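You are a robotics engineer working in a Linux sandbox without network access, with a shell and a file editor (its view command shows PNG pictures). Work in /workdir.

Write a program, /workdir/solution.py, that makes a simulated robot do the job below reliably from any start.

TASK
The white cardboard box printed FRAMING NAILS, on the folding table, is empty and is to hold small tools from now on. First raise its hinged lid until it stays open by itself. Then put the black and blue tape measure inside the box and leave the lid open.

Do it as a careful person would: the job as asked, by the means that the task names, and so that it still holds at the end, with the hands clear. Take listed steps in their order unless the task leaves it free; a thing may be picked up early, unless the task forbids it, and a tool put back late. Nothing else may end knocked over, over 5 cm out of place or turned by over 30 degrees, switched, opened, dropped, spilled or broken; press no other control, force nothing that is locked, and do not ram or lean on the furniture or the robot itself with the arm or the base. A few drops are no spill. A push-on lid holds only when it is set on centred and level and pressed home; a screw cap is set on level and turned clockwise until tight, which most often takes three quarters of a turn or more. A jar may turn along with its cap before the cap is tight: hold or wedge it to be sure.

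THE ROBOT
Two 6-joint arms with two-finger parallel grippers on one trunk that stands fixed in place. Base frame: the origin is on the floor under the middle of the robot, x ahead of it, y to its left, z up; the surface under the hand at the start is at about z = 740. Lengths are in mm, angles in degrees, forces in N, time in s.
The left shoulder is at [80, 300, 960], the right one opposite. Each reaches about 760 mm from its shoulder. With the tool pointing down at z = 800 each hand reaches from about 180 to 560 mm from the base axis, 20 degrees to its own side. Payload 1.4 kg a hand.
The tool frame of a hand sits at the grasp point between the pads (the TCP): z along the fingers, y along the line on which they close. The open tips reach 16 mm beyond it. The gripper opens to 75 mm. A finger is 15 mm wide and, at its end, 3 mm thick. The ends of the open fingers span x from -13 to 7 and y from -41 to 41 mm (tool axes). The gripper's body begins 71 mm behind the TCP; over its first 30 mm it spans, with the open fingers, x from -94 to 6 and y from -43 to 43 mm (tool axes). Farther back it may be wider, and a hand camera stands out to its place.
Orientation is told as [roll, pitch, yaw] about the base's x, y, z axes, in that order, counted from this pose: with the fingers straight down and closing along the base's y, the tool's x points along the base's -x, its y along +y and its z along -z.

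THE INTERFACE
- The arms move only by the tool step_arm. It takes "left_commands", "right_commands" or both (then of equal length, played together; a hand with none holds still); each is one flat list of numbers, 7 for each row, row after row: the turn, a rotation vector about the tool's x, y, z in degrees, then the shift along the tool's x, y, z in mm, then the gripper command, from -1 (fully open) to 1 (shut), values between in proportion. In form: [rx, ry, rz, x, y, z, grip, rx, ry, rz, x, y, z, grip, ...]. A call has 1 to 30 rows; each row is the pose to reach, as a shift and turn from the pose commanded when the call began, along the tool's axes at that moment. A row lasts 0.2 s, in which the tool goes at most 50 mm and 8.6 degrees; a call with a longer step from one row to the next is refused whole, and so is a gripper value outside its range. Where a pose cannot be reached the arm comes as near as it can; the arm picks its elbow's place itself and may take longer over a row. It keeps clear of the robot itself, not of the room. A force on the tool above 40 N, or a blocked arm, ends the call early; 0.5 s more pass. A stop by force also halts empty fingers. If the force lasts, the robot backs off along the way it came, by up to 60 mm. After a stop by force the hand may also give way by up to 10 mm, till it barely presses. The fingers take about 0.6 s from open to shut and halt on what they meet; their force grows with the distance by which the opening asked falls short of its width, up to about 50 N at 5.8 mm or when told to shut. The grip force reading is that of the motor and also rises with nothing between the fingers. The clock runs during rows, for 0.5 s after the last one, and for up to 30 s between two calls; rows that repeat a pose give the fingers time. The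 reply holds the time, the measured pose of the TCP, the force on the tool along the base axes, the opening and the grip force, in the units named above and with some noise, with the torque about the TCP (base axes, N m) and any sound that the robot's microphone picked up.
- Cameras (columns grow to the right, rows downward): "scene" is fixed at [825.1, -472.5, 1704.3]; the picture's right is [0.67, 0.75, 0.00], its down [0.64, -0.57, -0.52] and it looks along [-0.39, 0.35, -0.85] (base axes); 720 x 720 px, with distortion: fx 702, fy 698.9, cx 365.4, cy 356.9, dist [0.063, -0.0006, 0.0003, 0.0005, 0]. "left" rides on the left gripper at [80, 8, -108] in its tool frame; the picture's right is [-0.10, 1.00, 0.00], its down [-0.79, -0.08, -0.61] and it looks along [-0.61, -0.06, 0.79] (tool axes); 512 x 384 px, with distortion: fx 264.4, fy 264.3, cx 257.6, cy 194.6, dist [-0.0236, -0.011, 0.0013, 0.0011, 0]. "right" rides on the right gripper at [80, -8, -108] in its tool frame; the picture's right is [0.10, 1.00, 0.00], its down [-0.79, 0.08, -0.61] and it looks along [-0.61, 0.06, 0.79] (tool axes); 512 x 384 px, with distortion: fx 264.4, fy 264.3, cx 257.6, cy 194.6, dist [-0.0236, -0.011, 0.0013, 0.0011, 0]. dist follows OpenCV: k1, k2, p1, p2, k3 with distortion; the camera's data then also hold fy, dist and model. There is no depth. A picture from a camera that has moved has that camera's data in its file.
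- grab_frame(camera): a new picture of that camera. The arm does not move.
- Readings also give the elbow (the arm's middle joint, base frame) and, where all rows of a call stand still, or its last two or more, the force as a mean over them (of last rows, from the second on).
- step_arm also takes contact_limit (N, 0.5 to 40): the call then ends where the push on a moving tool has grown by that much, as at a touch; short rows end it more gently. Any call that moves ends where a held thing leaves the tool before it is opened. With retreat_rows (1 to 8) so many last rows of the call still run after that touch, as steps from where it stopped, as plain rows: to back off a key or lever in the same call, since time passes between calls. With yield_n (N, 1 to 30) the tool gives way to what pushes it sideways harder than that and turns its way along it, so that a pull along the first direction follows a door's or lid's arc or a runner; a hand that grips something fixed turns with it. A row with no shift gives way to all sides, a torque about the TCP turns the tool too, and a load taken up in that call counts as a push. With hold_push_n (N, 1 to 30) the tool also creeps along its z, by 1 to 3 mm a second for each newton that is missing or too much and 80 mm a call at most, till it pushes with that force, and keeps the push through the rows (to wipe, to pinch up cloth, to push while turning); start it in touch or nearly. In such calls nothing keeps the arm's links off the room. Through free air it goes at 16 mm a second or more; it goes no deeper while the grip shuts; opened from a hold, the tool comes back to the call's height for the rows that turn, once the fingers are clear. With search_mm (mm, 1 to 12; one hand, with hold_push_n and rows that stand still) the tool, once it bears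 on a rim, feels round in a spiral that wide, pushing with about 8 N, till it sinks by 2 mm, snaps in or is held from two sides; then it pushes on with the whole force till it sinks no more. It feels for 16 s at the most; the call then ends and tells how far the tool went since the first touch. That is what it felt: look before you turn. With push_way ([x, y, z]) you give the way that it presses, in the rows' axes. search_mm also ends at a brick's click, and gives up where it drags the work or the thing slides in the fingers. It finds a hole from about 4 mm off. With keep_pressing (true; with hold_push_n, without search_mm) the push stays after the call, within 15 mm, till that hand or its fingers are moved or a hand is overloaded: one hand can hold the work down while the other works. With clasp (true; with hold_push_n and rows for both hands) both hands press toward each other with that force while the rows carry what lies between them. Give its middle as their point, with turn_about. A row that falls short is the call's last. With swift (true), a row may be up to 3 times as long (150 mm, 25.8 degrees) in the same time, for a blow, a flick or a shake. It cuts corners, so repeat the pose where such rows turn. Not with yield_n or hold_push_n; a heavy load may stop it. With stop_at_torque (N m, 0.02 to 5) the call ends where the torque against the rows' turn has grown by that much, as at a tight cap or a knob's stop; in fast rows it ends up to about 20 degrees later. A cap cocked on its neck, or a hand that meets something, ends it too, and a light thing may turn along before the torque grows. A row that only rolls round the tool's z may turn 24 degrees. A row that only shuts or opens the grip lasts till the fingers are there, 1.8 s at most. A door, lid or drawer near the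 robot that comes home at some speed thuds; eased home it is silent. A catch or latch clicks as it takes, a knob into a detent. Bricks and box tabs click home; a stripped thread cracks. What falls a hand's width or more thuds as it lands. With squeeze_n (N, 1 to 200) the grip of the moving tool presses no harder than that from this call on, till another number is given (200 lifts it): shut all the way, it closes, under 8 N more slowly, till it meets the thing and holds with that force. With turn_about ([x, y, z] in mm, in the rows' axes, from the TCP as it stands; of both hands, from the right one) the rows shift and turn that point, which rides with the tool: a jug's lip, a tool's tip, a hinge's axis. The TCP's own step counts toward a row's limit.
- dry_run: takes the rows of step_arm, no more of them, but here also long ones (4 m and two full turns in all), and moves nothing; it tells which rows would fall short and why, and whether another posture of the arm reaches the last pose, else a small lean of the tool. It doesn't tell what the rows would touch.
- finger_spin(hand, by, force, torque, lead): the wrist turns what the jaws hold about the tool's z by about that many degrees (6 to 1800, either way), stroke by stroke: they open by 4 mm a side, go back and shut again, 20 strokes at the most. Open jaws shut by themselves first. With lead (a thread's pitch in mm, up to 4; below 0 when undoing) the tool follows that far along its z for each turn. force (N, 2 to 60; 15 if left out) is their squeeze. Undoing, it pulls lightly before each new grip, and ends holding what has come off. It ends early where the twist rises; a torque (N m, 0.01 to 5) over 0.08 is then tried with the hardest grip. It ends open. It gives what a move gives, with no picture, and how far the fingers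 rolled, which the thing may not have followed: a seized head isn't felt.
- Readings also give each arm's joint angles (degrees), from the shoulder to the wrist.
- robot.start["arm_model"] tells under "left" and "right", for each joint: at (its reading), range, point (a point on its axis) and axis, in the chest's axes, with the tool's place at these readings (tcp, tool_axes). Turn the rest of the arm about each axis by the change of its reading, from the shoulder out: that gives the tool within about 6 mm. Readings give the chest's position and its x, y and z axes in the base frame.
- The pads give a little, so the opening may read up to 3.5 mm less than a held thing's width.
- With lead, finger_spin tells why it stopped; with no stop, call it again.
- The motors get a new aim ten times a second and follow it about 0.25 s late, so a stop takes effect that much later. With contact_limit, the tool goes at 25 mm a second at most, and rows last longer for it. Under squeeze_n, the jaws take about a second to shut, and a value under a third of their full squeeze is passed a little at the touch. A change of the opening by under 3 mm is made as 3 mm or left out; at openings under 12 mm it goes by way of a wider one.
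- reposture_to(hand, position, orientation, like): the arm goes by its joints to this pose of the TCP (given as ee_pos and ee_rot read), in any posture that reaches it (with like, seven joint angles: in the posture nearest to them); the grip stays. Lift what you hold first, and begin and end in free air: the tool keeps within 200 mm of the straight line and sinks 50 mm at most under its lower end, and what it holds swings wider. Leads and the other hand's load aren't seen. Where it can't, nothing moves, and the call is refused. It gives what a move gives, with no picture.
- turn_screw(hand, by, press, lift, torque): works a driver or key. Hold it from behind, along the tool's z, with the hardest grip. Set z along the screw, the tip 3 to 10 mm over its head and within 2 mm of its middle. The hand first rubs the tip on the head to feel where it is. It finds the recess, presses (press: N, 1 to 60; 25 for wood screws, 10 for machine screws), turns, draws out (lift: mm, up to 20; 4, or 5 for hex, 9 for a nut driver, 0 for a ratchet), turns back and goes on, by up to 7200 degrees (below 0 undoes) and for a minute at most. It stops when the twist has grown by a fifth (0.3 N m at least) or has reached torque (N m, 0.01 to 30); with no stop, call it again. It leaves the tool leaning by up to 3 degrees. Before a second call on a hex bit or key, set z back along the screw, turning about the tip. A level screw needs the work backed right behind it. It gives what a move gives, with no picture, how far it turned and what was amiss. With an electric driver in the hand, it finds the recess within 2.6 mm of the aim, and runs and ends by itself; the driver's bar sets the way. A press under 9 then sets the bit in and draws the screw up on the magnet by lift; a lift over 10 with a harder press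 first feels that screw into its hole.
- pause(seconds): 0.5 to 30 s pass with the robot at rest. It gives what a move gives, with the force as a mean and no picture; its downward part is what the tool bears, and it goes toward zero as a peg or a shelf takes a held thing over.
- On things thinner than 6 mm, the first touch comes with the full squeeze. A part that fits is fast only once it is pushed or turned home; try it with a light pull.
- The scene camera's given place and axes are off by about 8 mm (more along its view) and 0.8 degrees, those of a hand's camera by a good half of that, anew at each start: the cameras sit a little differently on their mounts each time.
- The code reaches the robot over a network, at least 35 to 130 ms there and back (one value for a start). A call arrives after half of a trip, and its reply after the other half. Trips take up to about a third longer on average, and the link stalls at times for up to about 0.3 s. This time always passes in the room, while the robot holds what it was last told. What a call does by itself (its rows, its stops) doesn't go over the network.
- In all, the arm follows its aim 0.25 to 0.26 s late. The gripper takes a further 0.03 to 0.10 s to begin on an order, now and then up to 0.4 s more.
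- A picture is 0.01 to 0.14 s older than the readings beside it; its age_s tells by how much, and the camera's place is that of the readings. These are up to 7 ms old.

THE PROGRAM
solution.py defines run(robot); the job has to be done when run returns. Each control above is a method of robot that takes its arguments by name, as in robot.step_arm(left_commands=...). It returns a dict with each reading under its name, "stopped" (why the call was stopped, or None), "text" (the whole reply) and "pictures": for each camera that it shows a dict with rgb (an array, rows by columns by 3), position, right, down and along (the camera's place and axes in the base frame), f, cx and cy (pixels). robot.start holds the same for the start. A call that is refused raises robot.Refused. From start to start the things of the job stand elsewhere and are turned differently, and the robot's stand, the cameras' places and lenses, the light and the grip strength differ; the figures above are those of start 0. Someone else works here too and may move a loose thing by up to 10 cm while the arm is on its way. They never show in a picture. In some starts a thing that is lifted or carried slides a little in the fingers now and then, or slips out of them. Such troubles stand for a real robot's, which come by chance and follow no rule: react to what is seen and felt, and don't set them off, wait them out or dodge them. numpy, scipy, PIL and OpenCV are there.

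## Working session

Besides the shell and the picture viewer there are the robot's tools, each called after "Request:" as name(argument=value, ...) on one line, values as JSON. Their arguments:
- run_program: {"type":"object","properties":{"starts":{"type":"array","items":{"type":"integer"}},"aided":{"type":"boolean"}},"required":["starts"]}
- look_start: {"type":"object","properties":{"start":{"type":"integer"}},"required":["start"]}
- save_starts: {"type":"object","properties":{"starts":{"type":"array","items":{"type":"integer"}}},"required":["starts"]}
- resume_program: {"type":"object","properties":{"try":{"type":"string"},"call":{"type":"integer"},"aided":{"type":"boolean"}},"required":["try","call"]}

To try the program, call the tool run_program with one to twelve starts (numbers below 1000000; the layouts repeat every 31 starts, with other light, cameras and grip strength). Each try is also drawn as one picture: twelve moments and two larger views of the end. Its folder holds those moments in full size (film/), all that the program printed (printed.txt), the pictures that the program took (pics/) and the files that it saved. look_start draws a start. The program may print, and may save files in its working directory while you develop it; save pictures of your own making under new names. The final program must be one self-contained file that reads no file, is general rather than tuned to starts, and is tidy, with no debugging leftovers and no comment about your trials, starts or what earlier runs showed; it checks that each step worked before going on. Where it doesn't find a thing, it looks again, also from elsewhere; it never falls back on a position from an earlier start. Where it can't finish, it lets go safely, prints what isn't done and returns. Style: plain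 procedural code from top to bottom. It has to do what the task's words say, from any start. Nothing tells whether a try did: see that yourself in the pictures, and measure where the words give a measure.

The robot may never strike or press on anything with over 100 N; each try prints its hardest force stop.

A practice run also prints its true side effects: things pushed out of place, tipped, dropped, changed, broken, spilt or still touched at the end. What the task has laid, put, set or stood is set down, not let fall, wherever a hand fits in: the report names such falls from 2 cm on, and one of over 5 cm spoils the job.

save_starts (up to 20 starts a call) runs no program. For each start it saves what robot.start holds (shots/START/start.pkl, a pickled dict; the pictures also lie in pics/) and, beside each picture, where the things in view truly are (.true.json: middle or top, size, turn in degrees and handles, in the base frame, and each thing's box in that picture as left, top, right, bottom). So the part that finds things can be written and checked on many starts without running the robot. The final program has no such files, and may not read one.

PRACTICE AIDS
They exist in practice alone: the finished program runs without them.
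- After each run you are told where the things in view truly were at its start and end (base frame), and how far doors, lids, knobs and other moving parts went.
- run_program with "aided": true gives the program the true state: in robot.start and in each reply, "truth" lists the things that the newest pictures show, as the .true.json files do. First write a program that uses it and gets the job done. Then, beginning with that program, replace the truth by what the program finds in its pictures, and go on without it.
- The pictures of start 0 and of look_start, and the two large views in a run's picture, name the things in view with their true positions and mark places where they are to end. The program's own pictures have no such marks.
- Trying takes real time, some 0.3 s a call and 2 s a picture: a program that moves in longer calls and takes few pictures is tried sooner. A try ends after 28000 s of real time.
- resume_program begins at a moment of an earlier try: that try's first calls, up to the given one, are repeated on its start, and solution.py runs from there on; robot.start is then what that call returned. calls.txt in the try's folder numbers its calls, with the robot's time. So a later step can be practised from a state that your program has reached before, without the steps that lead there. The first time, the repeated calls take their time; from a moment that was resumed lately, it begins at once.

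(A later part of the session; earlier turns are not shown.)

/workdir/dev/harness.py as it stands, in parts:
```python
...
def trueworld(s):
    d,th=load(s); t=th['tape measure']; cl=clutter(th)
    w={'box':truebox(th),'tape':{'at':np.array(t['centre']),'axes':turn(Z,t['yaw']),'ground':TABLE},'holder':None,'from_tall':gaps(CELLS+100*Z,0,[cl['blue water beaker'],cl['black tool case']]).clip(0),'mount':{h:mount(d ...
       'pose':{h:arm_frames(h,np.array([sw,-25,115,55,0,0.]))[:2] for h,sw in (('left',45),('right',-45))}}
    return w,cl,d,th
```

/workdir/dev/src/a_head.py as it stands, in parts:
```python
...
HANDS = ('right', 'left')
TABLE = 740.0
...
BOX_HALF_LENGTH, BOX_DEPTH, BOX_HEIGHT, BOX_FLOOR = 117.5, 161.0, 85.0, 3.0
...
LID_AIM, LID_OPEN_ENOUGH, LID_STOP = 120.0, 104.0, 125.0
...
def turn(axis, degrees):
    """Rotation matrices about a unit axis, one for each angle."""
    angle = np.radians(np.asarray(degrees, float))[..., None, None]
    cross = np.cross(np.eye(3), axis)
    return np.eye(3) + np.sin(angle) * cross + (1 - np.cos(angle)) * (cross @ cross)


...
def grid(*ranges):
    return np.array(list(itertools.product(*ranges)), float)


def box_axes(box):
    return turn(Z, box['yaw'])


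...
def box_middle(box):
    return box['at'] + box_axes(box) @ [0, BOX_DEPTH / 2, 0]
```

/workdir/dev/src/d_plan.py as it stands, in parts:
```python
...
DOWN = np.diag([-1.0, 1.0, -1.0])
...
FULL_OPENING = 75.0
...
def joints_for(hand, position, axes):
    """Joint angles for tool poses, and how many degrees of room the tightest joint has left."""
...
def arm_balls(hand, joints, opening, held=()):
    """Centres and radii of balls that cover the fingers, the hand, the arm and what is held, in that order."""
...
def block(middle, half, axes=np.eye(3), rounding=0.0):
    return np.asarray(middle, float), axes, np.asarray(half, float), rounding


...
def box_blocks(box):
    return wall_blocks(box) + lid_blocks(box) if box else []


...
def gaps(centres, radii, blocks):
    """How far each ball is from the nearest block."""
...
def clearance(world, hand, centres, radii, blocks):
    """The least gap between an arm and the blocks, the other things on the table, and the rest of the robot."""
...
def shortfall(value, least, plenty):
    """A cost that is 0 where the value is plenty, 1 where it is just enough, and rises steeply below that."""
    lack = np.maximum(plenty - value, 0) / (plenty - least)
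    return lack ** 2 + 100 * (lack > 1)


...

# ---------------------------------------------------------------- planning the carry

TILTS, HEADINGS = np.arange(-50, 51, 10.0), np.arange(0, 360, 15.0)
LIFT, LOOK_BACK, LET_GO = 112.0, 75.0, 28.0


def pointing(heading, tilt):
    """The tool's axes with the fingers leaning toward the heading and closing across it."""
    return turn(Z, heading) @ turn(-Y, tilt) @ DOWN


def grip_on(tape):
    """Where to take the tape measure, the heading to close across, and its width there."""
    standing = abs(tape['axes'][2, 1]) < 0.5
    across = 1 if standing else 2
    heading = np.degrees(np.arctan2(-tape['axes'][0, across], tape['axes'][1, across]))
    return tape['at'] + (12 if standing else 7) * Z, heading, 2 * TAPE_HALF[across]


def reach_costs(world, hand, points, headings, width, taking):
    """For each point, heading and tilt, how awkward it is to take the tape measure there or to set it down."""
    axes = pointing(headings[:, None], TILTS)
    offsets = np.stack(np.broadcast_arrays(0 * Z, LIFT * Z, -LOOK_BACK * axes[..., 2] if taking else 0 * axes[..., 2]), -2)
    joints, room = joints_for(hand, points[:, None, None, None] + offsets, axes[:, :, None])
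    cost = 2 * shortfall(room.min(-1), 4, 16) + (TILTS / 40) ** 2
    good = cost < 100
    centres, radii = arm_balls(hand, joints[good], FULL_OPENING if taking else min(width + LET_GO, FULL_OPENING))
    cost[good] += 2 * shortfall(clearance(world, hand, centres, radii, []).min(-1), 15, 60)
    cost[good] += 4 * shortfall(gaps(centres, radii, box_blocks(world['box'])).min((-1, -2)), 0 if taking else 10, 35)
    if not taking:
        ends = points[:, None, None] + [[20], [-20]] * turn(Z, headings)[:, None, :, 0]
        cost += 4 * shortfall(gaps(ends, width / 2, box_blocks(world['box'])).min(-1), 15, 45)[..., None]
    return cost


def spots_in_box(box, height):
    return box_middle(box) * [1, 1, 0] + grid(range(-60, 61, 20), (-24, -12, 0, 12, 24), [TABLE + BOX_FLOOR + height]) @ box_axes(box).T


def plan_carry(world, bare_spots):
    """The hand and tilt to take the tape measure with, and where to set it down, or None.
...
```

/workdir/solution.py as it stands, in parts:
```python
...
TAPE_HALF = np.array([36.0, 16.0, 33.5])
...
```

```bash
cd /workdir/dev && python - <<'E'
p='/workdir/dev/src/d_plan.py'; s=open(p).read()
a=s.index('# ---------------------------------------------------------------- planning the carry')
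s=s[:a]+'''# ---------------------------------------------------------------- planning the carry

TILTS, HEADINGS = np.arange(-45, 46, 7.5), np.arange(0, 360, 15.0)
LOOK_BACK, LIFT_OFF, OVER_RIM, LET_GO = 75.0, 25.0, 112.0, 28.0


def pointing(heading, tilt):
    """The tool's axes with the fingers leaning toward the heading and closing across it."""
    return turn(Z, heading) @ turn(-Y, tilt) @ DOWN


def grip_on(tape):
    """Where to take the tape measure, the heading to close across, and its width there."""
    standing = abs(tape['axes'][2, 1]) < 0.5
    across = 1 if standing else 2
    heading = np.degrees(np.arctan2(-tape['axes'][0, across], tape['axes'][1, across]))
    return tape['at'] + (12 if standing else 7) * Z, heading, 2 * TAPE_HALF[across]


def way_out(axes, inside):
    """The shift of the tool between the grip and free air: straight up in the box, else back along the fingers."""
    return 0 * axes[..., 2] + OVER_RIM * Z if inside else LIFT_OFF * Z - LOOK_BACK * axes[..., 2]


def reach_costs(world, hand, points, headings, width, inside, taking):
    """For each point, heading and tilt, how awkward it is to take the tape measure there or to set it down."""
    axes = pointing(headings[:, None], TILTS)
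    places = points[:, None, None, None] + way_out(axes, inside)[..., None, :] * [[0], [0.5], [1]]
    joints, room = joints_for(hand, places, axes[:, :, None])
    cost = 2 * shortfall(room.min(-1), 4, 16) + (TILTS / 40) ** 2
    good = cost < 100
    centres, radii = arm_balls(hand, joints[good], FULL_OPENING if taking else min(width + LET_GO, FULL_OPENING))
    cost[good] += 2 * shortfall(clearance(world, hand, centres, radii, []).min(-1), 12, 55)
    cost[good] += 4 * shortfall(gaps(centres, radii, box_blocks(world['box'])).min((-1, -2)), 0 if taking else 10, 35)
    if not taking:
        ends = points[:, None, None] + [[20], [-20]] * turn(Z, headings)[:, None, :, 0]
        cost += 4 * shortfall(gaps(ends, width / 2, box_blocks(world['box'])).min(-1), 15, 45)[..., None]
    return cost


def plan_carry(world, bare_spots):
    """The hand and its axes to take the tape measure with, and where to set it down, or None.

    That is in the open box or, where that does not go with ease, on a bare spot from which it does.
    """
    tape, opened = world['tape'], dict(world, box=dict(world['box'], lid=max(world['box']['lid'], LID_OPEN_ENOUGH + 10)))
    point, heading, width = grip_on(tape)
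    inside = in_box(world['box'], point)
    height = point[2] - TABLE - BOX_FLOOR * inside
    floor = grid(range(-60, 61, 20), range(-24, 25, 12), [BOX_FLOOR - BOX_HEIGHT + height])
    floor, table = box_middle(world['box']) + floor @ box_axes(world['box']).T, bare_spots + height * Z
    flips, twists = grid((0, 180), (0, -12, 12, -24, 24) if width < 50 else (0,)).T
    headings = heading + flips + twists
    put = {hand: reach_costs(opened, hand, floor, HEADINGS, width, True, False) for hand in HANDS}

    def best(state, hand, spots, cost):
        take = reach_costs(state, hand, point[None], headings, width, inside, True)[0] + (twists[:, None] / 14) ** 2
        cost = cost[:, :, None] + take
        spot, turned, grasp, tilt = np.unravel_index(cost.argmin(), cost.shape)
        return {'cost': cost.min(), 'hand': hand, 'take': pointing(headings[grasp], TILTS[tilt]),
                'put': (spots[spot], pointing(HEADINGS[turned], TILTS[tilt])), 'inside': spots is floor,
                'dbg': (TILTS[tilt], twists[grasp], take[grasp, tilt])}

    plans = [best(opened, hand, floor, put[hand]) for hand in HANDS]
    if min(plan['cost'] for plan in plans) > RELAY_COST and len(table):
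        then = np.min([(reach_costs(opened, hand, table, HEADINGS, width, False, True) + put[hand].min((0, 1))).min(-1)
                       for hand in HANDS], 0)
        then = np.minimum(then, np.roll(then, len(HEADINGS) // 2, 1))[..., None] + RELAY_COST
        plans += [best(world, hand, table, reach_costs(world, hand, table, HEADINGS, width, False, False) + then)
                  for hand in HANDS]
    plan = min(plans, key=lambda plan: plan['cost'])
    return plan if plan['cost'] < 100 else None
'''
s=s.replace("LET_GO = 75.0, 25.0, 112.0, 28.0","LET_GO = 75.0, 25.0, 112.0, 28.0\nRELAY_COST = 3.5")
open(p,'w').write(s)
p='/workdir/dev/src/a_head.py'; s=open(p).read()
s=s.rstrip('\n')+'''


def in_box(box, point):
    return bool((np.abs((point - box_middle(box)) @ box_axes(box))[:2] < [BOX_HALF_LENGTH, BOX_DEPTH / 2]).all())
'''
open(p,'w').write(s)
E
cat > t6.py <<'E'
from harness import *
import sys
rng=np.random.default_rng(0)
def desc(p): return 'None' if not p else '%s%s %.1f %s'%(p['hand'][0],'B' if p['inside'] else 'T',p['cost'],np.round(p['dbg'][:2]).astype(int).tolist())
for s in range(31):
    w,cl,d,th=trueworld(s)
    bare=grid(range(300,481,45),range(-135,181,45),[TABLE]); bare=bare[gaps(bare+40*Z,0,[block(box_middle(w['box']),[120,85,90],box_axes(w['box']))])>60]
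    out=[desc(plan_carry(w,bare))]; w['box']['lid']=120; out.append(desc(plan_carry(w,bare)))
    t0=w['tape']
    for k in range(4):
        while True:
            a=rng.uniform(0,7); at=t0['at']+rng.uniform(40,100)*np.array([np.cos(a),np.sin(a),0])
            if gaps(at,0,[block(box_middle(w['box']),[120,85,90],box_axes(w['box'])),cl['blue water beaker']])>55 and at[0]>220: break
        w['tape']={'at':at,'axes':turn(Z,rng.uniform(0,360))}
        if k==3: w['tape']={'at':at-19*Z,'axes':w['tape']['axes']@turn(X,90)}
        out.append(desc(plan_carry(w,bare)))
    print(s,' | '.join(out))
E
python t6.py
```

```text
0 rB 2.0 [22, 0] | rB 2.0 [22, 0] | rB 1.7 [15, 0] | lT 7.1 [22, 0] | rB 1.7 [15, 0] | lT 13.6 [22, 0]
1 rB 4.0 [38, 12] | rB 4.0 [38, 12] | rB 3.0 [38, 0] | lT 5.6 [0, 0] | lT 5.6 [0, 0] | lT 11.3 [8, 0]
2 rB 1.2 [30, 0] | rB 1.2 [30, 0] | rB 1.0 [22, 0] | lT 4.8 [-8, 0] | rB 1.0 [22, 0] | lT 9.7 [8, 0]
3 rB 1.5 [30, 0] | rB 1.3 [22, 0] | rB 1.4 [8, 0] | rB 1.2 [22, 0] | rB 1.6 [15, 0] | lT 12.2 [-8, 0]
4 rB 3.1 [38, 0] | rB 3.1 [38, 0] | lT 4.7 [0, 0] | rB 3.1 [38, 0] | rB 2.4 [30, 12] | rB 6.3 [22, 0]
5 lT 4.7 [8, 0] | lT 4.6 [8, 0] | lT 4.7 [8, 0] | lT 5.6 [22, 0] | rB 1.0 [22, 0] | rB 5.9 [22, 0]
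6 rB 3.9 [30, 0] | rB 3.9 [30, 0] | lT 5.0 [0, 0] | rB 2.4 [22, 0] | rB 2.8 [30, 0] | None
7 rB 1.2 [30, 0] | rB 1.2 [30, 0] | lT 7.1 [30, 0] | rB 5.4 [38, 12] | lT 5.3 [22, 0] | rB 7.4 [30, 0]
8 rB 1.8 [15, 0] | rB 1.8 [15, 0] | rB 1.8 [15, 0] | rB 2.3 [15, 0] | rB 1.8 [15, 0] | None
9 rB 1.5 [15, 0] | rB 1.5 [15, 0] | rB 2.0 [22, 0] | rB 1.5 [15, 0] | rB 1.5 [8, 0] | None
10 rB 1.9 [15, 0] | rB 1.8 [15, 0] | rB 1.8 [15, 0] | lT 5.3 [-8, 0] | lT 5.7 [15, 0] | rT 12.8 [0, 0]
11 rB 2.9 [30, 0] | rB 2.9 [30, 0] | rB 2.0 [15, 0] | lT 5.3 [8, 0] | lT 7.1 [30, 0] | None
12 rB 1.2 [22, 0] | rB 0.9 [22, 0] | rB 3.6 [0, 12] | lT 11.4 [-30, 0] | rB 0.9 [22, 0] | rT 9.7 [0, 0]
13 rT 4.9 [15, 0] | lB 8.9 [38, 12] | lB 3.3 [30, 0] | lT 10.9 [8, 24] | rB 3.3 [22, 12] | lT 12.1 [30, 0]
14 rB 1.0 [22, 0] | rB 0.8 [22, 0] | rB 0.8 [22, 0] | rB 0.8 [22, 0] | rB 0.8 [22, 0] | lT 10.0 [-8, 0]
15 rB 1.1 [22, 0] | rB 0.9 [22, 0] | rB 0.9 [22, 0] | rB 1.0 [22, 0] | rB 1.9 [30, 0] | rT 9.2 [0, 0]
16 lB 2.1 [8, 0] | lB 2.1 [8, 0] | lB 1.1 [22, 0] | lB 1.7 [22, 0] | lB 1.5 [22, -12] | lB 5.0 [22, 0]
17 rB 3.5 [38, 0] | rB 3.8 [38, -12] | rB 1.4 [30, 0] | rB 3.0 [38, 0] | lT 4.4 [8, 0] | lT 9.2 [15, 0]
18 lB 1.6 [15, 0] | lB 1.6 [15, 0] | lB 1.6 [15, 0] | lB 1.6 [15, 0] | lB 1.6 [15, 0] | lB 8.3 [30, 0]
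19 lB 2.7 [22, 0] | lB 3.8 [15, 0] | lB 5.5 [30, -12] | lB 3.1 [22, 0] | lB 4.7 [30, -12] | lT 9.9 [8, 0]
20 rB 2.0 [30, -12] | rB 2.0 [30, -12] | lT 4.2 [0, 0] | lT 6.3 [15, 0] | lT 5.4 [22, 0] | lT 11.9 [30, 0]
21 lB 6.8 [38, -12] | lB 6.8 [38, -12] | None | None | None | None
22 lB 1.7 [8, 0] | lB 1.7 [8, 0] | lB 1.1 [22, 0] | lB 1.4 [22, 0] | lB 1.1 [22, 0] | lB 6.7 [22, 0]
23 lT 6.9 [0, 0] | lT 6.9 [0, 0] | lT 6.9 [0, 0] | lT 6.9 [0, 0] | lT 6.9 [0, 0] | None
24 rB 1.6 [30, 0] | rB 1.5 [30, 0] | rB 1.5 [30, 0] | rB 3.1 [30, 12] | rB 3.1 [22, -12] | rB 7.8 [30, 0]
25 rB 1.7 [8, 0] | rB 1.6 [15, 0] | rB 1.9 [30, 0] | rB 2.1 [30, 0] | rB 3.3 [30, 0] | rB 8.2 [22, 0]
26 lB 4.2 [30, 0] | lB 4.2 [30, 0] | lB 4.2 [30, 0] | lB 4.2 [30, 0] | rB 2.0 [22, 0] | None
27 rB 1.3 [30, 0] | rB 1.0 [22, 0] | rB 1.4 [8, 0] | rB 0.9 [22, 0] | rB 1.4 [8, 0] | rB 5.7 [22, 0]
28 rB 1.3 [22, 0] | rB 1.0 [22, 0] | lB 3.7 [38, 0] | rB 1.0 [22, 0] | lB 4.4 [38, 12] | lT 10.7 [0, 0]
29 lB 3.3 [30, 0] | lB 3.3 [30, 0] | lB 3.3 [30, 0] | lB 3.3 [30, 0] | lB 3.3 [30, 0] | lT 9.3 [0, 0]
30 rB 1.1 [22, 0] | rB 0.8 [22, 0] | lT 4.4 [0, 0] | rB 0.8 [22, 0] | lT 4.4 [-8, 0] | lT 9.0 [8, 0]
```

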